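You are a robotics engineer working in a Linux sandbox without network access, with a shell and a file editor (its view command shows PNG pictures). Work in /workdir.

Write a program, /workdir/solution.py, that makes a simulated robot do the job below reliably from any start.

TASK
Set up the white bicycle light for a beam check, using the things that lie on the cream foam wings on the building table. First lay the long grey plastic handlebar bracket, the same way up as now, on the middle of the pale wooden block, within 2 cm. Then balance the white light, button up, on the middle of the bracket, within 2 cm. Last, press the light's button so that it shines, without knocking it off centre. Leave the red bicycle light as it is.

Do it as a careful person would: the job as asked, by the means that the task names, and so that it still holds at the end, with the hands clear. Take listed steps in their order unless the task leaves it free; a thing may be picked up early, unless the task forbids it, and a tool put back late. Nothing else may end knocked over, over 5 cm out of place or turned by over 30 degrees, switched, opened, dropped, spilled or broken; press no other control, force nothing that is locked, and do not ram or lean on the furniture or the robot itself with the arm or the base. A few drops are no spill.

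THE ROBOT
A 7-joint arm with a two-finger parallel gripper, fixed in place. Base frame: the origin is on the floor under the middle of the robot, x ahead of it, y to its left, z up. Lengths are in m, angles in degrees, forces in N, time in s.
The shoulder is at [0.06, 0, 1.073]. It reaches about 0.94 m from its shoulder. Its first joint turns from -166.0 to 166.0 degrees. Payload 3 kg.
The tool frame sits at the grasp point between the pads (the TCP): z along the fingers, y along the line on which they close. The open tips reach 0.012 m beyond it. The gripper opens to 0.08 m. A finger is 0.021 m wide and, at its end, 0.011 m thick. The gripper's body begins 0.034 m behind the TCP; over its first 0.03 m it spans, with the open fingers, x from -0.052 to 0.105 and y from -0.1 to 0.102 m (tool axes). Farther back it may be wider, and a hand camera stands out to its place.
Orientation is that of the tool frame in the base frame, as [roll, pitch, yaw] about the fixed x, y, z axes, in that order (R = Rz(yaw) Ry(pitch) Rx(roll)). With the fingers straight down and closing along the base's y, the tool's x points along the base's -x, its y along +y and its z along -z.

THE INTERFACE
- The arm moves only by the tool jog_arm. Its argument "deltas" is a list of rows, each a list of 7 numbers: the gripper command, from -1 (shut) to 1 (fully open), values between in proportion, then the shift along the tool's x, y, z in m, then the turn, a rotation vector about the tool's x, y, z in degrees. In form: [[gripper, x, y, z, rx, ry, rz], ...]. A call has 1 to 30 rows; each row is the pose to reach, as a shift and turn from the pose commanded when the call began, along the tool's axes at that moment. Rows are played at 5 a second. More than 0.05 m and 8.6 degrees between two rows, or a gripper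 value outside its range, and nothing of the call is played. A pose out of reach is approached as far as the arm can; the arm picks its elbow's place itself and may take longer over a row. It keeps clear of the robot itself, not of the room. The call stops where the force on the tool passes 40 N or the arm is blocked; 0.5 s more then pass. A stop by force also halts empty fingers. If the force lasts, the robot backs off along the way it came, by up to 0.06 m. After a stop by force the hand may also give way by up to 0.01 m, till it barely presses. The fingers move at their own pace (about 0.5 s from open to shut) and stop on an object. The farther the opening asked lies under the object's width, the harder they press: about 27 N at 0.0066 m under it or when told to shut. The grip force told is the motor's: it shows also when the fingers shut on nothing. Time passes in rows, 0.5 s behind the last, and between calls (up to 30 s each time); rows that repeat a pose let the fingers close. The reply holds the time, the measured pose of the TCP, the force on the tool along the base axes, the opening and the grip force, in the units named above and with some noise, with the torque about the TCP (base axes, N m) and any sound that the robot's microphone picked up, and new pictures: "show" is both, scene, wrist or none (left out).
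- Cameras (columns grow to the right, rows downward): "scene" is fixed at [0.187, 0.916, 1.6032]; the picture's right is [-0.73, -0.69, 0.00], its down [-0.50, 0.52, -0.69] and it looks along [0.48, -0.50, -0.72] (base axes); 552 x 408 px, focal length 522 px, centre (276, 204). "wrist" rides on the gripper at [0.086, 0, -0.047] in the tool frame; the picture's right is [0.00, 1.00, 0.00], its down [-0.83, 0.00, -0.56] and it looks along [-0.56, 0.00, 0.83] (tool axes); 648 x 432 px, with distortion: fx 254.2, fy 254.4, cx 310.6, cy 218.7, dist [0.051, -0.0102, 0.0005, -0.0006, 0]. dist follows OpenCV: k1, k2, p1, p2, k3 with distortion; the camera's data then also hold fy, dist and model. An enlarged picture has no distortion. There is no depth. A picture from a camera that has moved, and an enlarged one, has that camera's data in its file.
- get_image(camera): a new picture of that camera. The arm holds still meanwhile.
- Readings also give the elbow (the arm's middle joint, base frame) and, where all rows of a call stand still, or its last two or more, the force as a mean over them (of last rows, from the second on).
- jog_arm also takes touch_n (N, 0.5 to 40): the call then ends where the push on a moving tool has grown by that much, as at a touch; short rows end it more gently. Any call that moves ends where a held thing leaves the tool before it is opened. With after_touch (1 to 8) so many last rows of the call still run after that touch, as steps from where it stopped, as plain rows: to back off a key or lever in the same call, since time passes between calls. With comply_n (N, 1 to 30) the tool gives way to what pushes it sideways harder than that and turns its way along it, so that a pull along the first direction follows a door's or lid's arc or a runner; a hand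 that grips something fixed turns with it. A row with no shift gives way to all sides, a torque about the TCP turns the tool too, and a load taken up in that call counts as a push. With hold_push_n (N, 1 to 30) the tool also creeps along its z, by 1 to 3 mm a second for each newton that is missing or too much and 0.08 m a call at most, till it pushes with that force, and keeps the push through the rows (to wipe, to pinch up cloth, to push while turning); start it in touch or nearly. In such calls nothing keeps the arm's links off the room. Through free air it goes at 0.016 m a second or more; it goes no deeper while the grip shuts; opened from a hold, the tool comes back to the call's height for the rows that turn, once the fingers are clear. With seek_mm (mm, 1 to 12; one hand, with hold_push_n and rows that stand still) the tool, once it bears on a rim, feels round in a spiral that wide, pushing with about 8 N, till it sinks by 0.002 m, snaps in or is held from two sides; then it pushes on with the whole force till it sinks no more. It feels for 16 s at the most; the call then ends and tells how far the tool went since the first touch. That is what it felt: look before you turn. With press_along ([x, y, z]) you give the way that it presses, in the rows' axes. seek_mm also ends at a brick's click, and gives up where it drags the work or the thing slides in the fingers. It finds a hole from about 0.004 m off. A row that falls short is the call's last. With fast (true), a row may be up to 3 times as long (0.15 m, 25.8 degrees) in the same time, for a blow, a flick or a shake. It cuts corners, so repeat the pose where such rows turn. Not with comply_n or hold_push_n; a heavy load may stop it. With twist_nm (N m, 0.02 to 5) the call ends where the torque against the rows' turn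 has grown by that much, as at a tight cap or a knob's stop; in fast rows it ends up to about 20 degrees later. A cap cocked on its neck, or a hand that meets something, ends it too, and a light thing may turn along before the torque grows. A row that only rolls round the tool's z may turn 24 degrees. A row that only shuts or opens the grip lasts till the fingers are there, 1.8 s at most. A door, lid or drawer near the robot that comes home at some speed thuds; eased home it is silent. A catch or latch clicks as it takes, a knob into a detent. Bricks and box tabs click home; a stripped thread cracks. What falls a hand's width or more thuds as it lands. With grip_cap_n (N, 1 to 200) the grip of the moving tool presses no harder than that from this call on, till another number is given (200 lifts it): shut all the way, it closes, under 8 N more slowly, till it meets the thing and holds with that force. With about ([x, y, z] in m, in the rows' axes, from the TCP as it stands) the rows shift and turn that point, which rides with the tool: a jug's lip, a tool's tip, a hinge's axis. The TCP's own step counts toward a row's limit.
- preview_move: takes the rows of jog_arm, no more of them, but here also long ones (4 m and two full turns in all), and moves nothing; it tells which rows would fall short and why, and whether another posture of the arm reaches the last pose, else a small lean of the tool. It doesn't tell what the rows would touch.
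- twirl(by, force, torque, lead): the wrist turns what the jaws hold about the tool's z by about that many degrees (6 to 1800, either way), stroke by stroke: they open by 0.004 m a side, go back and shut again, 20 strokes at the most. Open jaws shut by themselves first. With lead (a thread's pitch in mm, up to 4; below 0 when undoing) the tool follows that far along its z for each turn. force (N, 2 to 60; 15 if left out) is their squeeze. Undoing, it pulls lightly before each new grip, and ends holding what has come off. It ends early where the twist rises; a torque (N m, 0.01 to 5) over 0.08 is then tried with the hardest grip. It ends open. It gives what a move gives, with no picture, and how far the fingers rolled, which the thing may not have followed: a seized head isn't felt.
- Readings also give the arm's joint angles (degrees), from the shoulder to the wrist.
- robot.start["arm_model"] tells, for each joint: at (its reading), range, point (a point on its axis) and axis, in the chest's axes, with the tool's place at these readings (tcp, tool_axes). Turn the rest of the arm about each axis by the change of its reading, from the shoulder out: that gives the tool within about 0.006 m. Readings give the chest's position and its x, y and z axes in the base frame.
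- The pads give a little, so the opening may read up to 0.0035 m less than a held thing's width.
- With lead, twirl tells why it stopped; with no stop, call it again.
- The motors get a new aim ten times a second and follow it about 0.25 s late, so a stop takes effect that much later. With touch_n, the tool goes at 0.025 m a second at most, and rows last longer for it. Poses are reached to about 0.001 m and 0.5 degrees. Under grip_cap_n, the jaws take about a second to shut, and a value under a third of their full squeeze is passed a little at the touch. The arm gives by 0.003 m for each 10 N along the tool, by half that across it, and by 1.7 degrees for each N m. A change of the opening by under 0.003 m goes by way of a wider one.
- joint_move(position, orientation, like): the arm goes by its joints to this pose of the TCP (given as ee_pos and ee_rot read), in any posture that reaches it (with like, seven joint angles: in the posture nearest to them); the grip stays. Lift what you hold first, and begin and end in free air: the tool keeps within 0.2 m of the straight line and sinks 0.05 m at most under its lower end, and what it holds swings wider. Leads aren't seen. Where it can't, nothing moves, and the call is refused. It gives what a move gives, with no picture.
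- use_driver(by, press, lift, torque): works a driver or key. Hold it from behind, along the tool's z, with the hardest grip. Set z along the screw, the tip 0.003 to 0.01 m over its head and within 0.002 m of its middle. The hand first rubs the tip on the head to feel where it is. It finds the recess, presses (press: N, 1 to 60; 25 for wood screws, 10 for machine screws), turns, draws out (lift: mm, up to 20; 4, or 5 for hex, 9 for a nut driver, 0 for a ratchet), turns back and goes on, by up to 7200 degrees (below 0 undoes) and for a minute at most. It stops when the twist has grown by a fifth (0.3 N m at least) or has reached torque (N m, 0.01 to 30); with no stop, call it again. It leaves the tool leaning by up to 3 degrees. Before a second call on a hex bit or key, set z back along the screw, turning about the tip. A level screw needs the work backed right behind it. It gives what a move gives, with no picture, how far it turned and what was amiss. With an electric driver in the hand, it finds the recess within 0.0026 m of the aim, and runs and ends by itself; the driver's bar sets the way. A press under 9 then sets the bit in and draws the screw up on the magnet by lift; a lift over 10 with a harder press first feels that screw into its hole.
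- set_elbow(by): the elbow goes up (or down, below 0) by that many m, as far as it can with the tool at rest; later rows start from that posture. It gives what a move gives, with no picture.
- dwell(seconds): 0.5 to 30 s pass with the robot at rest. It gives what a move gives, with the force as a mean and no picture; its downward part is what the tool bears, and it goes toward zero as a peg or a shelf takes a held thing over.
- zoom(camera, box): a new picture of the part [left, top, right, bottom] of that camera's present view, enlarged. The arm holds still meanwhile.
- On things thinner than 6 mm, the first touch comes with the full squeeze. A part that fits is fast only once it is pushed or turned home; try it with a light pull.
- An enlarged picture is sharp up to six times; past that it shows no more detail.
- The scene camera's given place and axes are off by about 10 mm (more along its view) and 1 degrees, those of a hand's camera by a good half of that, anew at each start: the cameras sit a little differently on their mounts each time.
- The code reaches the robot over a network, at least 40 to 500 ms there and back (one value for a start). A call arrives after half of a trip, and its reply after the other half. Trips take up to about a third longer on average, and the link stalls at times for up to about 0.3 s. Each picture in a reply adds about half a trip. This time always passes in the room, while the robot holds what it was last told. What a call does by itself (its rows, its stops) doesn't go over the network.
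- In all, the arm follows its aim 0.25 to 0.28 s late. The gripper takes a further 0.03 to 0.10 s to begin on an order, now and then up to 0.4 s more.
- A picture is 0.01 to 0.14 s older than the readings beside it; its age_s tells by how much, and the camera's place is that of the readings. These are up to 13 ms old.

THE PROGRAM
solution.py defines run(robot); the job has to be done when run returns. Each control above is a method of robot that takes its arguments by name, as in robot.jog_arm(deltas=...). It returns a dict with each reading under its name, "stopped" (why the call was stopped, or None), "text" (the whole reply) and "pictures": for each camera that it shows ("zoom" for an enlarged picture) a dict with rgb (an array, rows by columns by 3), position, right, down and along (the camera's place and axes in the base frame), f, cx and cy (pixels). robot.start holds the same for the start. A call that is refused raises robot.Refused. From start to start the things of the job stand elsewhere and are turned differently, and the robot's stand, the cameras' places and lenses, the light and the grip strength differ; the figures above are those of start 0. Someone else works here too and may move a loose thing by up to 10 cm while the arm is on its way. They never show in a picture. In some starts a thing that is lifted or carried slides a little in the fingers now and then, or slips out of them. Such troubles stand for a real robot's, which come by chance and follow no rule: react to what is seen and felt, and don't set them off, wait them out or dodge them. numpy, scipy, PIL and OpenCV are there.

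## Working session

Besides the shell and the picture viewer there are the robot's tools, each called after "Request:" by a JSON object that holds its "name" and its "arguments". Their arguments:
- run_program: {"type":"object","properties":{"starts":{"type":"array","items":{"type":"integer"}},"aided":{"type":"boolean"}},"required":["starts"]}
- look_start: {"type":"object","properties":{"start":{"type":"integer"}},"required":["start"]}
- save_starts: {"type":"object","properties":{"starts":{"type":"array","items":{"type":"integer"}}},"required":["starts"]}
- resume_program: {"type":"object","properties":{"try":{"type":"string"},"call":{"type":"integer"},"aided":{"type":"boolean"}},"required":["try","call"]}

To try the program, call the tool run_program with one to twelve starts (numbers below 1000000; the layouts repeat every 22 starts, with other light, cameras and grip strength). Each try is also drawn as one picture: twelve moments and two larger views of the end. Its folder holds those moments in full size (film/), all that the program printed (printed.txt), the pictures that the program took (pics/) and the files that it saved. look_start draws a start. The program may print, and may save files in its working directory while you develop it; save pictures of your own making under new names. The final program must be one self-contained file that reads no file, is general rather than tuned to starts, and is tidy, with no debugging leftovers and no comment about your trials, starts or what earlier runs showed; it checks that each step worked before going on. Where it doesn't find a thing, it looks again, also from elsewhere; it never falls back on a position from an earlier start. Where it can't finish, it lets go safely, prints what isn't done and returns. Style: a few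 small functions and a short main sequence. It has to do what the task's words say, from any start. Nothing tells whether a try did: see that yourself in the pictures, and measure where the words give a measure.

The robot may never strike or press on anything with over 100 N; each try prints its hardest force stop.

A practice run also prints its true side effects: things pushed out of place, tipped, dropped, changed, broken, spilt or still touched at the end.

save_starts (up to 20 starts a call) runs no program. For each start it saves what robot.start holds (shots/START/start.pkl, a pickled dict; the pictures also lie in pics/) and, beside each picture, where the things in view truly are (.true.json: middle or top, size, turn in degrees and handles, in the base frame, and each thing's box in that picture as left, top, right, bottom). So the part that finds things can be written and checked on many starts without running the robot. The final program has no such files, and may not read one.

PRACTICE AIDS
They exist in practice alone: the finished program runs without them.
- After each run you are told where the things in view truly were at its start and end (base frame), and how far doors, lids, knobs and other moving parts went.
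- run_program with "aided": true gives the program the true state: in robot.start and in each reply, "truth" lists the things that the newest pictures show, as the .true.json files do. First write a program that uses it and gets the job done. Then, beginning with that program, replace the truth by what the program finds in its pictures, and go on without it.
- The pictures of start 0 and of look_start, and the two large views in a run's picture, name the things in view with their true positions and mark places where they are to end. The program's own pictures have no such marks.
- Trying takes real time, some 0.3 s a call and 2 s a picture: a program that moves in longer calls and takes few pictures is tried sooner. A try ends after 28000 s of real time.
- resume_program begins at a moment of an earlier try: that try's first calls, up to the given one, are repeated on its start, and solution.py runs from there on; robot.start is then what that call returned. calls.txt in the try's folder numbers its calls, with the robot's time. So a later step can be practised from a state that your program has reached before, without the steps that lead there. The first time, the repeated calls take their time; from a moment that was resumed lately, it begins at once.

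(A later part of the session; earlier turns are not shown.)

```bash
cd /workdir; cat dev/a_head.py dev/b_motion.py
```

```text
"""Lay the bracket on the wooden block, balance the white light on it and switch the light on."""
from collections import namedtuple
from functools import cache, cached_property
from itertools import chain, combinations, product

import cv2
import numpy as np
from scipy.ndimage import maximum_filter1d
from scipy.optimize import least_squares
from scipy.spatial.transform import Rotation

UP = np.array([0.0, 0.0, 1.0])
SHOULDER = np.array([0.06, 0.0, 1.073])
CAMERA = np.array([0.086, 0.0, -0.047])   # hand camera in the tool frame
CAMERA_DOWN = 34                          # the lean at which that camera looks straight down
WING_Z = 0.89                             # rough height of the wings; true heights are measured
TRAVEL_Z = 1.0                            # the hand passes over everything on the wings here
UPRIGHT_FIRST = sorted(range(-14, 41, 2), key=abs)   # the leans for fingertip work
SURVEY = ((25, 0.6, 0, 16), (0, 0.57, -80, 30), (-25, 0.6, 0, 16),   # (swing, reach, turn, lean)
          (-28, 0.71, 0, 42), (-9, 0.72, 0, 42), (9, 0.72, 0, 42), (28, 0.71, 0, 42))

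# A Spot is the middle of a thing's top, the heading of its length, and raised points around it.
Spot = namedtuple("Spot", "pos yaw around", defaults=[np.zeros((0, 3))])
# A Grip is a hand pose, the width gripped, how far the thing's middle lies ahead of the TCP,
# and the thing's heading from the hand's.
Grip = namedtuple("Grip", "pos az lean width ahead turn")

# A Thing's look from above is painted on the wing's colour as patches, in mm: (x, y, half length,
# half width, squareness, colour). It rests on the wing or at one of its other levels. Its grips
# are places for the fingers: (distance along it, width, dislike).
Thing = namedtuple("Thing", "name length width height strap levels tone patches grips")
WING = (222, 212, 188)
BLOCK = Thing("wooden block", 0.16, 0.09, 0.018, 0, (0,), 1, (
    (0, 0, 80, 45, 30, (218, 193, 142)), (0, -35, 80, 8, 30, (202, 153, 90)),
    (0, 27, 80, 6, 30, (202, 154, 95)), (0, 9, 13, 13, 2, (184, 147, 90))), ())
BRACKET = Thing("bracket", 0.085, 0.036, 0.019, 0, (0, 0.018), 0, (
    (4, 0, 30, 14, 30, (121, 115, 116)), (-24.5, 0, 17.5, 17.5, 2, (150, 138, 140)),
    (-27, -8.5, 4, 1, 30, (50, 44, 44)), (35.5, 0, 5.5, 15.5, 8, (44, 39, 36))),
    ((0.007, 0.028, 0), (-0.0245, 0.036, 2)))
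LIGHT = Thing("white light", 0.05, 0.031, 0.017, 0.06, (0, 0.018, 0.04), 0, (
    (33, -4.5, 12, 2, 8, (95, 84, 68)), (33, 9, 12, 2, 8, (95, 84, 68)),
    (0, 0, 24.5, 15, 4, (215, 207, 207)), (3, 0, 13, 9, 2, (75, 66, 64)),
    (3, 0, 11.7, 7.7, 2, (215, 207, 207)), (3, 0, 9.5, 6, 2, (167, 157, 157)),
    (-17, 0, 2.3, 4.5, 8, (95, 86, 88))),
    ((0, 0.03, 0), (-0.007, 0.03, 0.5), (0.007, 0.03, 0.5)))
# The light on either of its sides, with its button to the left (1) or right (-1) of its length.
TIPPED = {side: Thing("white light on its side", 0.05, 0.02, 0.031, 0, (0, 0.018), 0, (
    (0, 0, 24.5, 8.2, 8, (215, 207, 207)), (7.5, -3.5 * side, 7.3, 3.6, 6, (115, 98, 84))), ())
    for side in (1, -1)}
BUTTON, LENS = 0.003, -0.0265             # along the light, from its middle


class Unfinished(Exception):
    """The job cannot go on."""


# ---------------------------------------------------------------- arm
# An attitude of the hand is (az, lean): the heading of its camera side, and how far the fingers
# point that way from straight down. The fingers always close along a level line.

def heading(angle):
    return np.array([np.cos(np.radians(angle)), np.sin(np.radians(angle)), 0.0])


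def bearing(pos):
    return np.degrees(np.arctan2(pos[1] - SHOULDER[1], pos[0] - SHOULDER[0]))


def radius(pos):
    return np.hypot(*(pos - SHOULDER)[:2])


def level_gap(a, b):
    return np.hypot(*(a - b)[:2])


def wrap(angle, low=-180.0):
    return (angle - low) % 360 + low


def attitude(az, lean):
    return Rotation.from_euler("xyz", [180, -lean, az], degrees=True)


def reachable(pos, az, lean):
    """Whether the arm is long enough for this pose and its last joint turns far enough."""
    axis = attitude(az, lean).apply(UP)
    wrist = pos - 0.207 * axis - SHOULDER
    along = wrist @ axis
    stretch = np.hypot(along, np.linalg.norm(wrist - along * axis) - 0.088)
    return stretch < 0.7145 and not 22 < wrap(az - bearing(pos)) < 80


def tip_drop(lean):
    """How far the fingertips reach below the TCP."""
    return 0.013 * np.cos(np.radians(lean)) + 0.0105 * abs(np.sin(np.radians(lean)))


def posture(model, pos, az, lean):
    """Joint angles for a pose, with the elbow up and every joint off its stops."""
    joints = list(zip(np.array(model["point"]) + UP * SHOULDER[2], np.array(model["axis"])))
    tool = Rotation.from_matrix(np.transpose(model["tool_axes"]))

    def miss(angles):
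        tcp, turn = np.array(model["tcp"]) + UP * SHOULDER[2], tool
        for (point, axis), change in list(zip(joints, angles - model["at"]))[::-1]:
            step = Rotation.from_rotvec(axis * change, degrees=True)
            tcp, turn = point + step.apply(tcp - point), step * turn
        twist = (turn * attitude(az, lean).inv()).as_rotvec(degrees=True)
        return [*(tcp - pos) * 1000, *twist, angles[2] / 100]

    low, high = np.transpose(model["range"]) + [[4], [-4]]
    low[3] = 27
    seed = [bearing(pos), 25, 0, 95, 0, 60 - lean, wrap(bearing(pos) - az - 180, -230)]
    return least_squares(miss, np.clip(seed, low + 1, high - 1), bounds=(low, high), max_nfev=40).x


def line(start, goal, step=0.03):
    """Poses (x, y, z, az, lean) from start to goal, turning the way that the last joint allows."""
    start, goal = np.array(start, float), np.array(goal, float)
    twists = [wrap(pose[3] - bearing(pose[:3]), -309) for pose in (start, goal)]
    goal[3] = start[3] + twists[1] - twists[0] + wrap(bearing(goal[:3]) - bearing(start[:3]))
    span = goal - start
    count = int(max(np.linalg.norm(span[:3]) / step, np.hypot(*span[3:]) / 7.5)) + 1
    return list(np.linspace(start, goal, count + 1)[1:])


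def overhead(pos, height):
    """The point at this height over pos; drawn in far out, where reach ends and furniture stands."""
    inward = np.clip(radius(pos) - 0.72, 0, height - pos[2])
    return pos + UP * (height - pos[2]) - heading(bearing(pos)) * inward


class Hand:
    """The robot's hand, moved in the base frame."""

    def __init__(self, robot):
        self.robot, self.reply, self.opening = robot, robot.start, 0.08
        self.mount = np.zeros(6)   # error of the hand camera: shift and turn in its own axes
        self.views = []            # the first pictures, from which that error is found
        self.dropped = False       # whether the thing last held slipped out
        self.sources = {}          # where each thing was first picked up

    pos = property(lambda self: np.array(self.reply["ee_pos"]))
    az = property(lambda self: self.reply["ee_rot"][2])
    lean = property(lambda self: -self.reply["ee_rot"][1])
    pose = property(lambda self: np.array([*self.pos, self.az, self.lean]))
    width = property(lambda self: self.reply["grip_width"])
    holding = property(lambda self: self.opening == 0 and self.width > 0.01)

    def offsets(self, poses):
        """The shifts and turns, in the tool's own axes, that lead to the poses."""
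        back = Rotation.from_euler("xyz", self.reply["ee_rot"], degrees=True).inv()
        return np.array([[*back.apply(pose[:3] - self.pos),
                          *(back * attitude(*pose[3:])).as_rotvec(degrees=True)] for pose in poses])

    def jog(self, offsets, **options):
        rows = np.insert(offsets, 0, self.opening / 0.04 - 1, axis=1)
        self.reply = self.robot.jog_arm(deltas=rows.tolist(), **options)

    def follow(self, path, **options):
        """Pass through the poses; True if nothing stopped the hand."""
        path = [*path, path[-1]]
        for first in range(0, len(path), 30):
            part, held = path[first:first + 30], self.holding
            lead_in = self.offsets(part)[0]
            if np.linalg.norm(lead_in[3:]) > 8.5:   # a stop has left the hand askew
                self.jog(np.linspace(0, lead_in, 12), **options)
            self.jog(self.offsets(part), **options)
            if held:
                self.dropped = not self.holding
            if self.reply["stopped"] or np.linalg.norm(self.pos - part[-1][:3]) > 0.012:
                return False
        return True

    def move(self, pos, step=0.03, **options):
        return self.follow(line(self.pose, [*pos, self.az, self.lean], step), **options)

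    def feel(self, pos, force=4.0, step=0.005):
        """Go slowly to pos; True if the hand got there without touching anything."""
        return self.move(pos, step, touch_n=force)

    def open_to(self, opening):
        self.opening = opening
        self.jog(np.zeros((3, 6)))

    def travel(self, pos, az, lean):
        """Rise towards the robot, cross over the things and come down to pos from the same side."""
        height = max(TRAVEL_Z, pos[2])
        if self.pos[2] < height - 0.015:
            self.move(overhead(self.pos, height))
        over = overhead(pos, height)
        like = posture(self.robot.start["arm_model"], over, az, lean)
        try:
            self.reply = self.robot.joint_move(position=over.tolist(), like=like.tolist(),
                                               orientation=[180, float(-lean), float(wrap(az))])
        except self.robot.Refused:
            self.follow(line(self.pose, [*over, az, lean]))
        return level_gap(self.pos, over) < 0.03 and self.follow(line(self.pose, [*pos, az, lean]))
```

```bash
cd /workdir; cat dev/c_see.py
```

```text
# ---------------------------------------------------------------- pictures

def tones(rgb):
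    """Brightness, warmth and greenness, in a form that exposure and colour cast only shift."""
    red, green, blue = np.moveaxis(np.log(np.float32(rgb) + 40), -1, 0)
    return np.dstack([(red + green + blue) / 3, 1.5 * (red - blue), 1.5 * (2 * green - red - blue)])


class View:
    """A picture from the hand camera, with the fingers and what they hold masked out."""

    def __init__(self, hand, picture):
        self.hand, self.picture, self.tones = hand, picture, tones(picture["rgb"])
        self.lens = np.array([[picture["f"], 0, picture["cx"]],
                              [0, picture.get("fy", picture["f"]), picture["cy"]], [0, 0, 1]])
        self.dist = np.array(picture.get("dist", np.zeros(5)), float)
        hulls = [[(x, side * (hand.width / 2 + y), z) for x in (-0.013, 0.013) for y, z in
                  ((-0.002, 0.014), (0.014, 0.014), (0.034, -0.03), (-0.002, -0.03))] for side in (-1, 1)]
        if hand.holding:
            hulls.append(list(product((-0.045, 0.045), (-0.018, 0.018), (-0.006, 0.014))))
        self.hulls = [hand.pos + attitude(hand.az, hand.lean).apply(hull) for hull in hulls]

    eye = property(lambda self: self.camera(self.hand.mount)[0])
    clear = cached_property(lambda self: self.mask(7))

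    def mask(self, margin):
        """One at the pixels that show the room, zero at and near those that show the hand."""
        clear = np.ones(self.tones.shape[:2], np.float32)
        for hull in self.hulls:
            cv2.fillConvexPoly(clear, cv2.convexHull(np.int32(self.project(hull))), 0)
        clear[-20:] = 0
        return cv2.erode(clear, np.ones((margin, margin)))

    def camera(self, mount):
        """The camera's place and its axes (rows), corrected for how it sits on its mount."""
        axes = np.array([self.picture[name] for name in ("right", "down", "along")])
        return (self.picture["position"] + mount[:3] @ axes,
                Rotation.from_rotvec(mount[3:]).as_matrix() @ axes)

    def project(self, points):
        eye, axes = self.camera(self.hand.mount)
        local = (points - eye) @ axes.T
        flat = np.clip(local[..., :2] / np.maximum(local[..., 2:], 1e-3), -2, 2)
        square = np.sum(flat ** 2, -1, keepdims=True)
        flat *= 1 + self.dist[0] * square + self.dist[1] * square ** 2
        return np.float32(flat * np.diag(self.lens)[:2] + self.lens[:2, 2])

    def sample(self, points):
        """The tones at a grid of points in space, and which of the points are in sight."""
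        pixels = self.project(points)
        seen = np.uint8(cv2.remap(self.clear, pixels, None, cv2.INTER_LINEAR) > 0.99)
        return (cv2.remap(self.tones, pixels, None, cv2.INTER_LINEAR, borderMode=cv2.BORDER_REPLICATE),
                cv2.erode(seen, np.ones((3, 3))) > 0)

    @cached_property
    def features(self):
        """Sight lines, in the camera's axes, to distinct points, and codes to recognise them by."""
        sift = cv2.SIFT_create(1500, contrastThreshold=0.015)
        keys, codes = sift.detectAndCompute(self.picture["rgb"], np.uint8(self.mask(45)))
        if len(keys) < 2:
            return np.zeros((2, 3)), np.zeros((2, 128), np.float32)
        flat = cv2.undistortPoints(np.array([key.pt for key in keys]), self.lens, self.dist)[:, 0]
        return np.c_[flat, np.ones(len(flat))], codes


def look(hand):
    return View(hand, hand.robot.get_image(camera="wrist")["pictures"]["wrist"])


def look_from(hand, eye, az, lean=CAMERA_DOWN):
    """Take a picture with the camera at eye; far out, the hand feels its way there."""
    pos = eye - attitude(az, lean).apply(CAMERA)
    beyond = max(0, radius(eye) - 0.8)
    hand.travel(pos - heading(bearing(eye)) * beyond, az, lean)
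    if beyond:
        hand.feel(pos, 8, step=0.02)
    return look(hand)


def calibrate(hand, views):
    """Find how the camera sits on its mount: all sight lines to one point must meet."""
    if len(hand.views) >= 13:
        return
    hand.views += views
    pairs = []
    for one, two in combinations(hand.views, 2):
        (rays1, codes1), (rays2, codes2) = one.features, two.features
        good = [best for best, second in cv2.BFMatcher().knnMatch(codes1, codes2, k=2)
                if best.distance < 0.75 * second.distance]
        pairs.append((one, rays1[[m.queryIdx for m in good]], two, rays2[[m.trainIdx for m in good]]))

    def misses(mount):
        for one, rays1, two, rays2 in pairs:
            (eye1, axes1), (eye2, axes2) = one.camera(mount), two.camera(mount)
            normal1, normal2 = np.cross(eye2 - eye1, rays1 @ axes1), np.cross(eye2 - eye1, rays2 @ axes2)
            scale = np.sqrt(np.sum(normal1 ** 2 + normal2 ** 2, 1) + 1e-6)
            yield np.sum(normal1 * (rays2 @ axes2), 1) / scale

    spread = np.repeat([0.01, 0.02], 3)
    for noise in (0.015, 0.005, 0.002):
        fit = least_squares(lambda x: np.concatenate([*misses(x * spread), x * noise]) / noise,
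                            hand.mount / spread, loss="cauchy", max_nfev=25)
        hand.mount = fit.x * spread


# ---------------------------------------------------------------- finding things

def grid(centre, half, pitch):
    """A level square of points around centre; columns run along x, rows along y."""
    steps = np.arange(-round(half / pitch), round(half / pitch) + 1) * pitch
    return centre + np.dstack([*np.meshgrid(steps, steps), np.zeros((len(steps),) * 2)])


def within(points, thing, spot, margin=0.0):
    """Which points lie over the thing's footprint, widened by margin."""
    along, across = ((points - spot.pos) @ heading(spot.yaw + turn) for turn in (0, 90))
    return (abs(along) < thing.length / 2 + margin) & (abs(across) < thing.width / 2 + margin)


def edges(image):
    """The direction of the edge at each pixel, whichever side is the darker; zero where it is plain."""
    image = cv2.GaussianBlur(image, None, 0.7)
    dx, dy = (cv2.Sobel(image, cv2.CV_32F, *order, scale=1 / 8) for order in ((1, 0), (0, 1)))
    strength = np.sum(dx * dx + dy * dy, -1) + 0.02 ** 2
    return np.dstack([np.sum(dx * dx - dy * dy, -1), np.sum(2 * dx * dy, -1)]) / strength[..., None]


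@cache
def portrait(thing, yaw, pitch):
    """The thing as seen from above at this heading: its tones, its edges and its inner part."""
    fine = cv2.resize(grid(np.zeros(3), thing.length * 0.65, pitch) * 1000, None, fx=3, fy=3)
    x, y = fine @ heading(yaw), fine @ heading(yaw + 90)
    rgb = np.zeros_like(fine) + WING
    for middle_x, middle_y, half_x, half_y, power, colour in thing.patches:
        rgb[abs((x - middle_x) / half_x) ** power + abs((y - middle_y) / half_y) ** power < 1] = colour
    image = tones(cv2.resize(rgb, None, fx=1 / 3, fy=1 / 3, interpolation=cv2.INTER_AREA))
    inner = cv2.erode(np.uint8(np.any(rgb != WING, -1)), np.ones((9, 9)))[1::3, 1::3] > 0
    return image, edges(image), inner


def outline_match(field, bare, outline):
    """What share of an outline's uncovered edges is present, for each place it may take."""
    power = np.sum(outline ** 2, -1)
    expected = power.sum() if bare.all() else cv2.matchTemplate(np.float32(bare), power, cv2.TM_CCORR)
    return cv2.matchTemplate(field, outline, cv2.TM_CCORR) / np.maximum(expected, 0.45 * power.sum())


def match(view, thing, centre, half, pitch, yaws, cover=(), count=1):
    """The best few places for the thing in a level square, as (likeness up to 1, Spot)."""
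    size = len(portrait(thing, 0, pitch)[0])
    points = grid(centre, half + size // 2 * pitch, pitch)
    image, seen = view.sample(points)
    bare = np.ones_like(seen)
    for other, spot in cover:
        bare &= ~within(points, other, spot, 0.003)
    usable = seen & (cv2.erode(np.uint8(bare), np.ones((3, 3))) > 0)
    field = edges(image) * usable[..., None]
    votes = np.array([outline_match(field, bare, portrait(thing, yaw % 360, pitch)[1]) for yaw in yaws])
    found = []
    for _ in range(count):
        turn, row, column = np.unravel_index(votes.argmax(), votes.shape)
        window = np.s_[row:row + size, column:column + size]
        model, _, inner = portrait(thing, yaws[turn] % 360, pitch)
        outline = votes.max()
        shown, painted = (tone[inner & usable[window]][:, thing.tone] for tone in (image[window], model))
        pattern = 0
        if len(shown) > inner.sum() / 5:
            pattern = 2 * np.cov(shown, painted)[0, 1] / (shown.var() + painted.var() + 1e-6)
        found.append((min(outline, pattern + 0.25), Spot(points[window][size // 2, size // 2], yaws[turn])))
        alike = abs(wrap(np.array(yaws) - yaws[turn])) < 90
        votes[alike, max(row - 6, 0):row + 7, max(column - 6, 0):column + 7] = 0
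    return found


def likest(matches):
    return max(matches, key=lambda found: found[0])


def refine(view, thing, spot, half, cover=()):
    """The closest match near a spot, as (likeness, Spot)."""
    yaws = range(spot.yaw - 10, spot.yaw + 11, 2)
    return match(view, thing, spot.pos, half, thing.width / 45, yaws, cover)[0]


def relief(views, centre):
    """Points around centre on which the views agree; they lie on the edges and marks of things."""
    eye = views[0].eye
    rays = (grid(np.array([*centre[:2], WING_Z]), 0.18, 0.0014) - eye) / (WING_Z - eye[2])
    heights, scores = WING_Z + np.arange(-0.024, 0.07, 0.002), []
    for height in heights:
        samples = [view.sample(eye + rays * (height - eye[2])) for view in views]
        marks = [((image - cv2.blur(image, (7, 7)))[..., 0] * seen, seen) for image, seen in samples]
        shared = sum(2 * a * b for (a, _), (b, _) in combinations(marks, 2))
        energy = sum(a * a * b_seen + b * b * a_seen for (a, a_seen), (b, b_seen) in combinations(marks, 2))
        scores.append(cv2.blur(shared, (7, 7)) / (cv2.blur(energy, (7, 7)) + 3e-4))
    best, height = np.max(scores, 0), heights[np.argmax(scores, 0)]
    rival = np.max(scores, 0, where=abs(heights[:, None, None] - height) > 0.007, initial=0)
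    sure = (best > 0.7) & (best > rival + 0.2) & (height < heights[-3])
    sure = cv2.erode(np.uint8(sure), np.ones((3, 3))) > 0
    return (eye + rays * (height[..., None] - eye[2]))[::2, ::2][sure[::2, ::2]]


def guesses(view, thing, centre, cover=()):
    """Rough matches near centre, at each of the levels on which the thing may rest."""
    tops = [np.array([*centre[:2], WING_Z + level + thing.height]) for level in thing.levels]
    return [found for top in tops
            for found in match(view, thing, top, 0.13, thing.width / 22, range(0, 360, 8), cover, 8)]


def locate(view, points, thing, spot, cover=()):
    """The close match for a guess, at the height that the relief's points give: (likeness, Spot)."""
    own = within(points, thing, spot, -0.002)
    for other, place in cover:
        own &= ~within(points, other, place, 0.005)
    if own.sum() < 5:
        return 0, spot
    ray = spot.pos - view.eye
    pos = view.eye + ray * (np.median(points[own, 2]) - view.eye[2]) / ray[2]
    return refine(view, thing, Spot(pos, spot.yaw), thing.width / 6, cover)


def recognise(view, points, centre):
    """The Spots of the things that a close view shows near centre, the uppermost things first."""
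    spots = {}
    for thing in (LIGHT, BRACKET, BLOCK):
        _, guess = likest(guesses(view, thing, centre, spots.items()))
        score, spot = locate(view, points, thing, guess, spots.items())
        if score > 0.52:
            spots[thing] = spot
    ground = min((spot.pos[2] - thing.height for thing, spot in spots.items()), default=0)
    raised = points[points[:, 2] > ground + 0.012]
    return {thing: spot._replace(around=raised[~within(raised, thing, spot, 0.006)])
            for thing, spot in spots.items()}


def on_its_side(views, points, centre):
    """The Spot of the light, headed the way its button faces, if it lies on its side near centre."""
    found = [(0.58, None)]
    for view, (side, thing) in product(views, TIPPED.items()):
        usual = np.median(view.tones, (0, 1))
        for _, guess in guesses(view, thing, centre):
            score, spot = locate(view, points, thing, guess)
            plain, _ = view.sample(grid(spot.pos - heading(spot.yaw) * 0.012, 0.004, 0.001))
            bright, warm, green = np.median(plain, (0, 1)) - usual
            if bright > -0.45 and warm + green < -0.1:
                found.append((score, spot._replace(yaw=spot.yaw + 90 * side)))
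    return likest(found)[1]


def inspect(hand, thing, pos):
    """Look at pos from straight above and from the sides; those views and the relief they show."""
    out = bearing(pos)
    eye = SHOULDER + heading(out) * np.clip(radius(pos) - 0.015, 0.51, 0.885)
    eye[2] = pos[2] + 0.15 + thing.length / 4
    views, top = [look_from(hand, eye, out)], hand.pos
    for side in (-150, 150) if radius(eye) > 0.75 else (-130, 0, 130):
        hand.move(top + heading(out + side) * 0.06)
        views.append(look(hand))
    calibrate(hand, views)
    return views, relief(views, pos)


def survey(hand, shift=0):
    """Overlapping pictures from high up, around the place that the scene camera watches."""
    scene = hand.robot.start["pictures"]["scene"]
    distance = (WING_Z - scene["position"][2]) / scene["along"][2]
    aim = shift + bearing(scene["position"] + scene["along"] * distance)
    if not hand.holding:
        hand.open_to(0)
    views = [look_from(hand, SHOULDER + heading(aim + swing) * reach + UP * 0.13, aim + swing + turn, lean)
             for swing, reach, turn, lean in SURVEY]
    calibrate(hand, views)
    return views


def darkness(views, points):
    """For a grid of points, what share of the views shows the dark floor there and not a wing."""
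    images, seen = map(np.array, zip(*(view.sample(points * [1, 1, 0] + UP * WING_Z) for view in views)))
    return np.sum(seen & (images[..., 0] < 4.9), 0) / (seen.sum(0) + 0.1)


def sightings(views, thing):
    """Places that look like the thing in the views that have them in sight, the likeliest first."""
    rated, pitch = [], thing.width / 20
    for view in views:
        below = np.array([*view.eye[:2], WING_Z + thing.height])
        for likeness, spot in match(view, thing, below, 0.27, pitch, range(0, 360, 10), count=24):
            if likeness < 0.35 or radius(spot.pos) > 1:
                continue
            yaws = range(spot.yaw - 10, spot.yaw + 11, 5)
            scores = [likest(match(other, thing, spot.pos, 0.012, pitch, yaws, count=2))[0]
                      for other in views if level_gap(other.eye, spot.pos) < 0.36
                      and other.sample(grid(spot.pos, thing.width / 2, 0.005))[1].all()]
            if scores and darkness(views, grid(spot.pos, 0.04, 0.01)).mean() < 0.6:
                rated.append((np.mean(scores + [max(scores)]), spot.pos))
    places = []
    for score, pos in sorted(rated, key=lambda entry: -entry[0]):
        if score > 0.35 and all(level_gap(pos, place) > 0.05 for place in places):
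            places.append(pos)
    return places[:3]


def still_there(hand, thing, spot, share):
    """Whether this share of the thing's outline, as far as it is in sight, lies where it did."""
    pitch = thing.width / 30
    outline = portrait(thing, spot.yaw % 360, pitch)[1]
    image, seen = look(hand).sample(grid(spot.pos, len(outline) // 2 * pitch + 0.005, pitch))
    return outline_match(edges(image) * seen[..., None], seen, outline).max() > share


def glow(hand, spot):
    """How bright it is in blue along the light's lens, against its body, in an enlarged view from
    above and a little in front."""
    eye = spot.pos + heading(spot.yaw) * (LENS - 0.04) + UP * 0.14
    eye -= heading(bearing(eye)) * max(0, radius(eye) - 0.925)
    hand.open_to(0.08)
    middle = np.clip(look_from(hand, eye, bearing(eye)).project(spot.pos), 80, (565, 350))
    box = np.int32([*middle - 80, *middle + 80]).tolist()
    view = View(hand, hand.robot.zoom(camera="wrist", box=box)["pictures"]["zoom"])
    _, spot = refine(view, LIGHT, spot, 0.008)
    axes = np.array([heading(spot.yaw), heading(spot.yaw + 90), UP])
    lens = spot.pos + grid(np.array([LENS, 0, -0.006]), 0.006, 0.00025)[8:-8] @ axes
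    blue = np.median(view.sample(lens)[0] @ [1, -1 / 3, 0], 0)
    return np.maximum(blue[:30] - np.median(blue[-12:]), -0.2)
```

```bash
cd /workdir; cat dev/d_job.py
```

```text
# ---------------------------------------------------------------- handling

def first_in_reach(pos, headings, leans=UPRIGHT_FIRST):
    """The first (az, lean) in which the hand reaches the air over pos."""
    attitudes = (pair for pair in product(headings, leans) if reachable(pos + UP * 0.056, *pair))
    return next(attitudes, (bearing(pos), 40))


def poking(pos, az, lean):
    """Where the TCP is when the lowest edge of the closed fingers is at pos."""
    edge = 0.012 * np.sin(np.radians(lean)) - 0.009 * np.cos(np.radians(lean)) * np.clip(lean / 8, -1, 1)
    return pos + UP * tip_drop(lean) - heading(az) * edge


def bear_on(hand, point, az, lean):
    """Feel down with the lowest edge of the closed fingers; True if it rests on something at point."""
    pos = poking(point, az, lean)
    hand.open_to(0)
    return hand.travel(pos + UP * 0.014, az, lean) and not hand.feel(pos - UP * 0.006, 2, step=0.002)


def tip_back(hand, spot):
    """Roll the light from its side on to its underside, with the edge of the fingertips on top of it."""
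    face, turns = heading(spot.yaw), sorted(range(-135, 181, 45), key=abs)
    az, lean = first_in_reach(spot.pos, [spot.yaw + turn for turn in turns], (24, 18, 32))
    if bear_on(hand, spot.pos - face * (0.006 + 0.009 * abs(face @ heading(az + 90))), az, lean):
        pivot = hand.pos - UP * (LIGHT.width + 0.0015)
        arc = [pivot + LIGHT.width * (UP * np.cos(turn) - face * np.sin(turn))
               for turn in np.radians(range(0, 55, 5))]
        hand.follow([np.array([*point, az, lean]) for point in arc], touch_n=15)
    hand.move(hand.pos + UP * 0.03, step=0.015)


def freeing_shift(hand, thing, spot):
    """The best short slide for the thing: clear of other things, well in reach, not over the brink."""
    def dislike(way, length):
        shift = way * length
        close = within(spot.around - shift, thing, spot, 0.014).sum()
        struck = sum(within(spot.around - shift * part, thing, spot).sum() for part in (0.5, 1))
        brink = darkness(hand.views, grid(spot.pos + shift + way * 0.04, 0.02, 0.005)).mean()
        outward = max(0, radius(spot.pos + shift) - 0.83)
        return np.tanh(close / 20) + 2 * np.tanh(struck / 10) + 8 * brink + 30 * outward + 3 * length

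    slides = product([heading(spot.yaw + turn) for turn in range(0, 360, 30)], (0.014, 0.04, 0.07))
    way, length = min(slides, key=lambda entry: dislike(*entry))
    return way * length


def slide(hand, thing, spot):
    """Draw a thing that is hemmed in or too far off over the wing, with the fingertips on one end."""
    ends = [spot.pos + heading(spot.yaw) * side * (thing.length / 2 - 0.007) for side in (-1, 1)]
    touches = [(end, bearing(end), lean) for lean, end in product(range(18, 57, 2), ends)
               if reachable(poking(end, bearing(end), lean) + UP * 0.014, bearing(end), lean)]
    if not touches:
        raise Unfinished(f"the {thing.name} is out of reach")
    shift = freeing_shift(hand, thing, spot)
    if bear_on(hand, *touches[0]):
        down = attitude(hand.az, hand.lean).inv().apply(-UP).tolist()
        path = [hand.pose] * 3 + line(hand.pose, hand.pose + [*shift, 0, 0], 0.003)
        hand.follow(path, hold_push_n=3, press_along=down)
    hand.move(hand.pos + UP * 0.03, step=0.015)


def find(hand, thing, known, hints):
    """Look closely for the thing at the hints, then all around; note what is seen in known."""
    wider = (pos for shift in (-12, 12) for pos in sightings(survey(hand, shift), thing))
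    for pos in chain(hints, wider):
        for _ in range(4):
            views, points = inspect(hand, thing, pos)
            spots = recognise(views[0], points, pos)
            known.update({other: spot for other, spot in spots.items() if level_gap(spot.pos, pos) < 0.045})
            if thing in spots:
                if known.get(thing) is spots[thing]:
                    return
                pos = spots[thing].pos
            elif thing is LIGHT and (tipped := on_its_side(views, points, pos)):
                tip_back(hand, tipped)
                pos = tipped.pos + UP * (LIGHT.height - LIGHT.width)
            else:
                break
    raise Unfinished(f"the {thing.name} is not to be seen the right way up")


def crowding(grip, opening, points):
    """How surely (0 to 1) the open hand would meet raised points on its way down to the grip."""
    x, y, z = attitude(grip.az, grip.lean).inv().apply(points - grip.pos).T
    fingers = (abs(x) < 0.012) & (z < 0.01) & (abs(abs(y) - opening / 2 - 0.005) < 0.01 - 0.2 * z)
    body = ((abs(x) < 0.032) & (abs(y) < 0.103)) | ((abs(x - 0.025) < 0.085) & (abs(y) < 0.03))
    return 1 - np.exp(-np.sum(fingers | (body & (z < -0.024 - 0.35 * abs(x)))) / 8)


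def plan_grip(thing, spot, liked_lean, failed):
    """The best (Grip, opening) in reach, or None: clear of other things, square on, leaning as
    liked, with the strap behind, and unlike the grips that failed."""
    near, ranked = spot.around[np.linalg.norm(spot.around - spot.pos, axis=1) < 0.15], []
    for (along, width, cost), turn, skew, lean, aside in product(
            thing.grips, (0, 180), range(-21, 22, 7), range(-15, 40, 5), (0, -0.004, 0.004)):
        az, opening = spot.yaw + turn + skew, width + 0.018 + 0.0006 * max(0, abs(skew) - 14)
        pos = (spot.pos + heading(spot.yaw) * along + heading(az + 90) * aside
               + UP * (tip_drop(lean) + 0.002 - thing.height))
        if not reachable(pos + UP * 0.03, az, lean):
            continue
        grip = Grip(pos, az, lean, width, along if turn else -along, turn)
        cost += 8 * crowding(grip, opening, near) + (skew / 16) ** 2 + 200 * abs(aside)
        cost += max(0, liked_lean - lean) / 8 + abs(lean) / 40 + 2.5 * bool(thing.strap and not turn)
        cost += abs(wrap(az - bearing(pos), -309)) / 250
        cost += 30 * max(0, radius(pos + attitude(az, lean).apply([0.11, 0, -0.065])) - 0.88)
        for old in failed:
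            if level_gap(old.pos, pos) < 0.02:
                cost += abs(lean) / 8 + 3 * (abs(wrap(2 * (az - old.az))) < 20 and abs(lean - old.lean) < 18)
        ranked.append((cost, grip, opening))
    return min(ranked, key=lambda entry: entry[0])[1:] if ranked else None


def take(hand, grip, points):
    """Pass over the raised points to the grip, feel down and close the fingers; True if it holds."""
    tallest = points[np.hypot(*(points - hand.pos).T[:2]) < 0.06, 2].max(initial=0)
    if hand.feel(grip.pos + UP * np.clip(tallest + 0.022 - grip.pos[2], 0.028, 0.055), step=0.02):
        hand.feel(grip.pos)
    if np.linalg.norm(hand.pos - grip.pos) < 0.007:
        hand.open_to(0)
        if abs(hand.width - grip.width) < 0.005:
            return True
    let_go(hand)
    return False


def let_go(hand):
    """Let a held thing settle between barely open fingers, then open them and rise."""
    if hand.holding:
        hand.open_to(hand.width + 0.005)
        hand.open_to(min(hand.width + 0.014, 0.08))
    hand.move(hand.pos + UP * 0.03, step=0.015)


def pick_up(hand, thing, spot, liked_lean, failed):
    """One try at gripping the thing; the Grip if it holds. What cannot be got at is slid clear."""
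    plan = plan_grip(thing, spot, liked_lean, failed)
    if plan:
        grip, opening = plan
        hand.open_to(opening)
        hand.travel(overhead(grip.pos, grip.pos[2] + 0.055), grip.az, grip.lean)
        failures = sum(level_gap(old.pos, grip.pos) < 0.02 for old in failed)
        if (failures or still_there(hand, thing, spot, 0.45)) and take(hand, grip, spot.around):
            return grip
        failed.append(grip)
    if not plan or failures >= (1 if crowding(grip, opening, spot.around) > 0.9 else 2):
        slide(hand, thing, spot)
    return None


def forget(thing, known):
    """Drop the raised points that belong to a thing, now that it is held."""
    for other, spot in known.items():
        known[other] = spot._replace(around=spot.around[~within(spot.around, thing, known[thing], 0.008)])


def low_route(stops, step, thing, grip, raised, strap):
    """Poses through the stops, just high enough for the held thing to pass over the raised points.
    Its strap hangs down this far along it, and has to clear the points that it comes nearer to."""
    def seen_from(pose):
        middle = pose[:3] + heading(pose[3]) * grip.ahead
        along, across = ((raised - middle) @ heading(pose[3] + grip.turn + turn) for turn in (0, 90))
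        return along, across, np.hypot(along - np.clip(along, 0, thing.length / 2 + strap), across)

    path = np.array([stops[0], *chain(*(line(*leg, step) for leg in zip(stops, stops[1:])))])
    at_rest, beneath = seen_from(np.array([*grip.pos, grip.az]))[2], raised[:, 2] < grip.pos[2] - 0.01
    margin, heights = np.clip(at_rest - 0.003, 0.01 * beneath, 0.025), []
    for pose in path:
        along, across, gap = seen_from(pose)
        under = (gap < margin) | ((abs(across) < 0.033) & (abs(along) < thing.length / 2 + 0.015))
        droop = np.clip(1.6 * (along - thing.length / 2), 0, strap) * (gap < margin)
        sag = thing.length / 2 * np.sin(np.radians(abs(pose[4] - grip.lean)))
        obstacle = np.sort(np.where(under, raised[:, 2] + droop, 0))[-4]
        heights.append(max(grip.pos[2] + 0.028, obstacle + sag + 0.03))
    rows = np.arange(len(path))
    path[:, 2] = [np.max(heights - 0.02 * np.maximum(abs(rows - row) - 1, 0)) for row in rows]
    return path


def hazard(hand, path):
    """How ill advised a route is: long, high, beside the dark floor or out of the arm's reach."""
    dark = darkness(hand.views, path[:, None, :3] + [heading(turn) * 0.07 for turn in range(0, 360, 45)])
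    beyond = sum(not reachable(pose[:3], *pose[3:]) for pose in path)
    return np.sum((path[:, 2] - WING_Z) ** 2 * (1 + 6 * dark.mean(1))) + 0.02 * beyond


def carry(hand, thing, grip, goal, known, strap, step=0.03):
    """Take the held thing low over the wings to the goal (x, y, z, az, lean), turning it where its
    strap has room; True if it is still held."""
    raised = [spot.around for spot in known.values()]
    for other in known.keys() - {thing}:
        top = grid(known[other].pos, 0.1, 0.005)
        raised.append(top[within(top, other, known[other])])
    places = grid(hand.pos, 0.12, 0.04).reshape(-1, 3) if strap else []
    halts = [[]] + [[[*pos, hand.az, hand.lean], [*pos, *goal[3:]]] for pos in places]
    routes = [low_route([hand.pose, *halt, goal], step, thing, grip, np.concatenate(raised), strap)
              for halt in halts]
    path = min(routes, key=lambda route: hazard(hand, route))
    hand.follow([*line(hand.pose, path[0]), *path[1:]])
    return hand.holding


def lower(hand, pos, slack):
    """Lower the held thing until it rests, with the TCP no more than slack over pos."""
    if hand.pos[2] > pos[2] + slack + 0.02:
        hand.move(pos + UP * (slack + 0.01), step=0.015)
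    for force, extra in ((2.5, 0), (3.5, 0), (5.0, 0.008)):
        if not hand.holding or hand.feel(pos - UP * 0.008, force, step=0.004):
            return False
        if hand.pos[2] < pos[2] + slack + extra:
            return True
    return False


def set_down(hand):
    """Lower whatever is still held until it rests, and let it go."""
    if hand.holding:
        hand.feel(np.array([*hand.pos[:2], WING_Z]), 3, step=0.004)
        let_go(hand)


def plan_release(grip, base, spot):
    """The hand pose that puts the held thing's middle on that of base, leaning as nearly as it was
    gripped. The bracket is laid pointing away from the robot, and the light along the bracket."""
    headings = [bearing(spot.pos) - 5] if base is BLOCK else range(spot.yaw, spot.yaw + 360, 30)
    ranked = []
    for az, lean in product(headings, range(-15, 41)):
        pos = spot.pos - heading(az) * grip.ahead + UP * (tip_drop(grip.lean) + 0.002)
        if all(reachable(pos + UP * 0.06 - heading(az) * short, az, lean) for short in (0, 0.11)):
            askew = abs(wrap(2 * (az - spot.yaw))) / 2 + abs(wrap(az - bearing(pos))) / 10
            ranked.append((abs(lean - grip.lean) + askew, pos, az, lean))
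    if not ranked:
        raise Unfinished(f"the {base.name} is out of reach")
    return min(ranked, key=lambda entry: entry[0])[1:]


def put(hand, thing, grip, base, known):
    """Bring the held thing in over the middle of base and set it down there; else put it back."""
    def bring(short, strap, step=0.03):
        goal = [*(pos - heading(az) * short), az, lean]
        return hand.holding and carry(hand, thing, grip, goal, known, strap, step)

    trailing, leading = (thing.strap, 0) if grip.turn else (0, thing.strap)
    share = 0.3 if base is BLOCK else 0.6   # the pale block's edges are faint
    for attempt in range(3):
        spot = known[base]
        pos, az, lean = plan_release(grip, base, spot)
        slack = 0.009 + thing.length / 2 * np.sin(np.radians(abs(lean - grip.lean)))
        if trailing:
            bring(0.11, trailing)
        ready = bring(0.055, leading) and (attempt or still_there(hand, base, spot, share))
        if ready and bring(0, leading, step=0.005) and lower(hand, pos, slack):
            return let_go(hand)
        if not hand.holding:
            return
        find(hand, base, known, [spot.pos])
        if base is BRACKET and not centred(known, BRACKET, BLOCK, 0.016):
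            break
    carry(hand, thing, grip, [*grip.pos, grip.az, grip.lean], known, thing.strap)
    set_down(hand)


def lay_down(hand, thing, grip, pos, known):
    """Lay the held thing down on the wing at pos, with its strap towards the robot."""
    carry(hand, thing, grip, [*pos, bearing(pos) + 180 - grip.turn, grip.lean], known, thing.strap)
    set_down(hand)


def transfer(hand, thing, base, known, failed):
    """One try at moving the thing to the middle of base, and a look at where it then lies."""
    spot, goal = known[thing], known[base].pos
    _, liked = first_in_reach(goal + UP * 0.02, [bearing(goal)])
    grip = pick_up(hand, thing, spot, liked, failed)
    if not grip:
        return find(hand, thing, known, [spot.pos])
    forget(thing, known)
    source, distance = hand.sources.setdefault(thing, grip.pos), level_gap(grip.pos, goal)
    if base is BRACKET and not centred(known, BRACKET, BLOCK, 0.016):   # clear the way for the bracket
        lay_down(hand, thing, grip, source, known)
    elif thing.strap and not grip.turn and distance > 0.15:             # held strap first: turn it round
        lay_down(hand, thing, grip, goal + (grip.pos - goal) * 0.17 / distance, known)
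    else:
        put(hand, thing, grip, base, known)
    last = hand.pos + heading(hand.az) * grip.ahead
    last[2] = known[base].pos[2] + thing.height if level_gap(last, known[base].pos) < 0.08 else spot.pos[2]
    find(hand, thing, known, [last, spot.pos])


def press(hand, spot, force):
    """Press the light's button straight down, with the lowest edge of the closed fingers."""
    button = spot.pos + heading(spot.yaw) * BUTTON + UP * 0.002
    headings = sorted(range(spot.yaw, spot.yaw + 360, 45),
                      key=lambda az: abs(wrap(az - bearing(button))) + 90 * bool((az - spot.yaw) % 180))
    az, lean = first_in_reach(button, headings)
    pos = poking(button, az, lean)
    hand.open_to(0)
    if hand.travel(pos + UP * 0.012, az, lean):
        down = line(hand.pose, [*(pos - UP * 0.009), az, lean], 0.001)
        back = line(down[-1], [*(pos + UP * 0.02), az, lean], 0.015)
        hand.follow([*down, *back], touch_n=force, after_touch=3)


# ---------------------------------------------------------------- the job

def centred(known, thing, base, tolerance):
    """Whether the thing was last seen resting on the middle of base."""
    if thing not in known or base not in known:
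        return False
    offset = known[thing].pos - known[base].pos
    return np.hypot(*offset[:2]) < tolerance and abs(offset[2] - thing.height) < 0.009


def stack(hand, thing, base, known, tolerance=0.009):
    """Move the thing until it has been set down, and is seen to lie, on the middle of base."""
    failed, tries = [], 0
    while hand.dropped or not centred(known, thing, base, tolerance if tries < 3 else 0.016):
        if (tries := tries + 1) > 12:
            raise Unfinished(f"the {thing.name} does not stay on the {base.name}")
        if (base is BRACKET and not centred(known, BRACKET, BLOCK, 0.016)
                and all(level_gap(known[LIGHT].pos, known[other].pos) > 0.08 for other in (BRACKET, BLOCK))):
            stack(hand, BRACKET, BLOCK, known)
        transfer(hand, thing, base, known, failed)


def switch_on(hand, known):
    """Press the button until the lens is seen to light up with the light still on the middle."""
    for force in (2.5, 2.5, 3, 4, 8, 3, 4, 8):
        spot = known[LIGHT]
        before = glow(hand, spot)
        press(hand, spot, force)
        lit = np.max(glow(hand, spot) - maximum_filter1d(before, 11)) > 0.125
        find(hand, LIGHT, known, [spot.pos])
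        if lit and centred(known, LIGHT, BRACKET, 0.014):
            return True
        stack(hand, LIGHT, BRACKET, known, 0.014)
    return False


def report(known, shining):
    """Print whatever part of the job is not done."""
    for thing, base in ((BRACKET, BLOCK), (LIGHT, BRACKET)):
        if not centred(known, thing, base, 0.018):
            print(f"Not done: the {thing.name} is not on the middle of the {base.name}.")
    if not shining:
        print("Not done: the white light is not switched on.")


def run(robot):
    hand, known, shining = Hand(robot), {}, False
    try:
        views = survey(hand)
        for thing in (BLOCK, LIGHT, BRACKET):
            find(hand, thing, known, sightings(views, thing))
        stack(hand, BRACKET, BLOCK, known)
        stack(hand, LIGHT, BRACKET, known)
        shining = switch_on(hand, known)
    except (Unfinished, robot.Refused) as reason:
        print("Stopped:", reason)
    set_down(hand)
    hand.move(overhead(hand.pos, TRAVEL_Z + 0.08))
    report(known, shining)
```

```bash
cd /workdir; cp solution.py final_v3.py; mkdir -p dev_bak6; cp dev/*.py dev_bak6/; cat dev/lens3.py dev/seq.py dev/steps.py
```

```text
import glob,sys,cv2
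sys.path.insert(0,'/workdir')
from mont import mont
ims=[]
for r in sorted((x for a in sys.argv[1:] for x in glob.glob('/workdir/runs/'+a+'*')), key=lambda r:(r.split('_start')[0],int(r.split('start')[1]))):
    P=sorted(glob.glob(r+'/pics/*zoom*.png'))
    for p in P[:1]+P[-1:]:
        im=cv2.resize(cv2.imread(p)[...,::-1],(200,200),interpolation=cv2.INTER_AREA).copy(); cv2.putText(im,r.split('start')[1]+'/%d'%(len(P)//2),(3,15),0,.5,(255,0,0),1); ims.append(im)
mont(ims,6,'/workdir/v/m.png')
import sys,glob,json,re
for r in sorted((x for a in sys.argv[1:] for x in glob.glob('/workdir/runs/'+a+'*')), key=lambda r:(r.split('_start')[0],int(r.split('start')[1]))):
    C=[l.split() for l in open(r+'/calls.txt')]; s=''.join({'jog_arm':'j','joint_move':'M','get_image':'p','zoom':'Z'}.get(c[3],'?') for c in C)
    s=re.sub(r'^j(j?Mjp){7}','SURVEY ',s); s=re.sub(r'j?Mjj?p(jp){2,3}',' I ',s); s=re.sub(r'jj?Mjj?pZjj?Mjjjj?Mjj?pZ',' PRESS ',s)
    print(r.split('/')[-1],len(C),re.sub(' +',' ',s))
# first picture of each inspect and each still_there picture of a clean run
import sys,glob,re,cv2
sys.path.insert(0,'/workdir')
from mont import mont
ims=[]
for a in sys.argv[1:]:
    name,lo,hi=a.split(':'); r=glob.glob('/workdir/runs/'+name)[0]
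    C=[l.split() for l in open(r+'/calls.txt')]; s=''.join({'jog_arm':'j','joint_move':'M','get_image':'p','zoom':'Z'}.get(c[3],'?') for c in C)
    P=sorted(p for p in glob.glob(r+'/pics/*wrist.png'))[1:]; idx=[i for i,c in enumerate(s) if c=='p']
    assert len(P)==len(idx),(len(P),len(idx))
    for p,i in zip(P,idx):
        if int(lo)<=i<=int(hi) and s[i-2]!='p':
            im=cv2.resize(cv2.imread(p)[...,::-1],(324,216),interpolation=cv2.INTER_AREA).copy(); cv2.putText(im,'%s c%d'%(r.split('start')[1],i),(3,15),0,.5,(255,0,0),1); ims.append(im)
mont(ims,4,'/workdir/v/m.png')
```

Request:
{"name": "run_program", "arguments": {"starts": [84]}}

```text
start 84: the program ran to its end; ended at 286 s after 147 calls; force stops 0; side effects: none; picture: runs/046_start84/film.png
truly, at the start (base frame, m): handlebar bracket middle [0.572, 0.726, 0.901], turned -90.0 degrees; spruce block middle [0.753, 0.501, 0.898], turned -169.0 degrees; white bicycle light middle [0.558, 0.391, 0.902], turned -82.0 degrees; white light button middle [0.559, 0.389, 0.912], slid to -0.0 (shut 0.0, open 0.001); blue battery pack middle [0.343, 0.379, 0.915], turned -96.0 degrees; balance lead middle [0.252, 0.374, 0.911], turned to -0.1 degrees (shut -80.0, open 80.0); black battery lead middle [0.267, 0.381, 0.898], turned to -0.3 degrees (shut -70.0, open 70.0); red battery lead middle [0.264, 0.395, 0.9], turned to -0.5 degrees (shut -70.0, open 70.0); red battery lead middle [0.199, 0.414, 0.925], turned to -0.0 degrees (shut -80.0, open 80.0); black battery lead middle [0.159, 0.38, 0.915], turned to -0.2 degrees (shut -70.0, open 70.0); balance lead middle [0.168, 0.381, 0.905], turned to -0.1 degrees (shut -80.0, open 80.0); black battery lead middle [0.229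, 0.416, 0.902], turned to 0.0 degrees (shut -80.0, open 80.0); black battery lead middle [0.183, 0.407, 0.913], turned to -0.0 degrees (shut -80.0, open 80.0); red battery lead middle [0.219, 0.438, 0.894], turned to 0.0 degrees (shut -80.0, open 80.0); foam wing middle [0.339, 0.482, 0.884], turned -90.0 degrees; black battery lead middle [0.222, 0.489, 0.903], turned to 0.0 degrees (shut -80.0, open 80.0)
truly, at the end (base frame, m): handlebar bracket middle [0.753, 0.505, 0.917], turned -149.0 degrees; spruce block middle [0.753, 0.501, 0.898], turned -169.0 degrees; white bicycle light middle [0.749, 0.503, 0.936], turned -150.0 degrees; white light button middle [0.747, 0.502, 0.946], slid to -0.0 (shut 0.0, open 0.001); rubber strap middle [0.7, 0.479, 0.933], turned to 1.0 degrees (shut -85.0, open 85.0); foam wing middle [0.339, 0.482, 0.884], turned -90.0 degrees; white battery pack middle [0.394, 0.54, 0.904], turned -88.0 degrees; red light button middle [0.725, 0.701, 0.91], slid to -0.0 (shut 0.0, open 0.001); red bicycle light middle [0.722, 0.7, 0.9], turned 0.0 degrees; rubber strap middle [0.777, 0.681, 0.896], turned to 0.2 degrees (shut -85.0, open 85.0); blue battery pack middle [0.343, 0.379, 0.915], turned -96.0 degrees; fibreboard building board middle [0.422, 0.605, 0.874], turned -90.0 degrees; blue battery pack middle [0.353, 0.657, 0.914], turned -94.0 degrees; balance lead middle [0.277, 0.535, 0.899], turned to -2.0 degrees (shut -80.0, open 80.0); black battery lead middle [0.267, 0.381, 0.898], turned to -1.1 degrees (shut -70.0, open 70.0); red battery lead middle [0.264, 0.395, 0.9], turned to -0.6 degrees (shut -70.0, open 70.0)
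truly, parts that move: white light button slides from 0 (shut) to 1 (open) mm: -0 at the start, -0 to -0 on the way, -0 at the end; balance lead turns from -80 (shut) to 80 (open) degrees: -0.1 at the start, -0.4 to -0.1 on the way, -0.4 at the end; black battery lead turns from -70 (shut) to 70 (open) degrees: -0.3 at the start, -1.1 to -0.3 on the way, -1.1 at the end; red battery lead turns from -70 (shut) to 70 (open) degrees: -0.5 at the start, -0.6 to -0.5 on the way, -0.6 at the end; red battery lead turns from -80 (shut) to 80 (open) degrees: -0 at the start, -0 to -0 on the way, -0 at the end; black battery lead turns from -70 (shut) to 70 (open) degrees: -0.2 at the start, -0.2 to -0.2 on the way, -0.2 at the end; balance lead turns from -80 (shut) to 80 (open) degrees: -0.1 at the start, -0.1 to -0.1 on the way, -0.1 at the end; black battery lead turns from -80 (shut) to 80 (open) degrees: 0 at the start, 0 to 0 on the way, 0 at the end
```

```bash
cd /workdir; cat runs/046_start84/printed.txt; python3 dev/seq.py 046; python3 dev/steps.py '046_start84:30:150'; cp v/m.png v/m1.png; python3 dev/lens3.py 046
```

```text
046_start84 147 SURVEY I I I jMjpjjjj I I jMjpjjjjpjjjjj I jMjpjjjjjjpjjjjj I PRESS I j
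```

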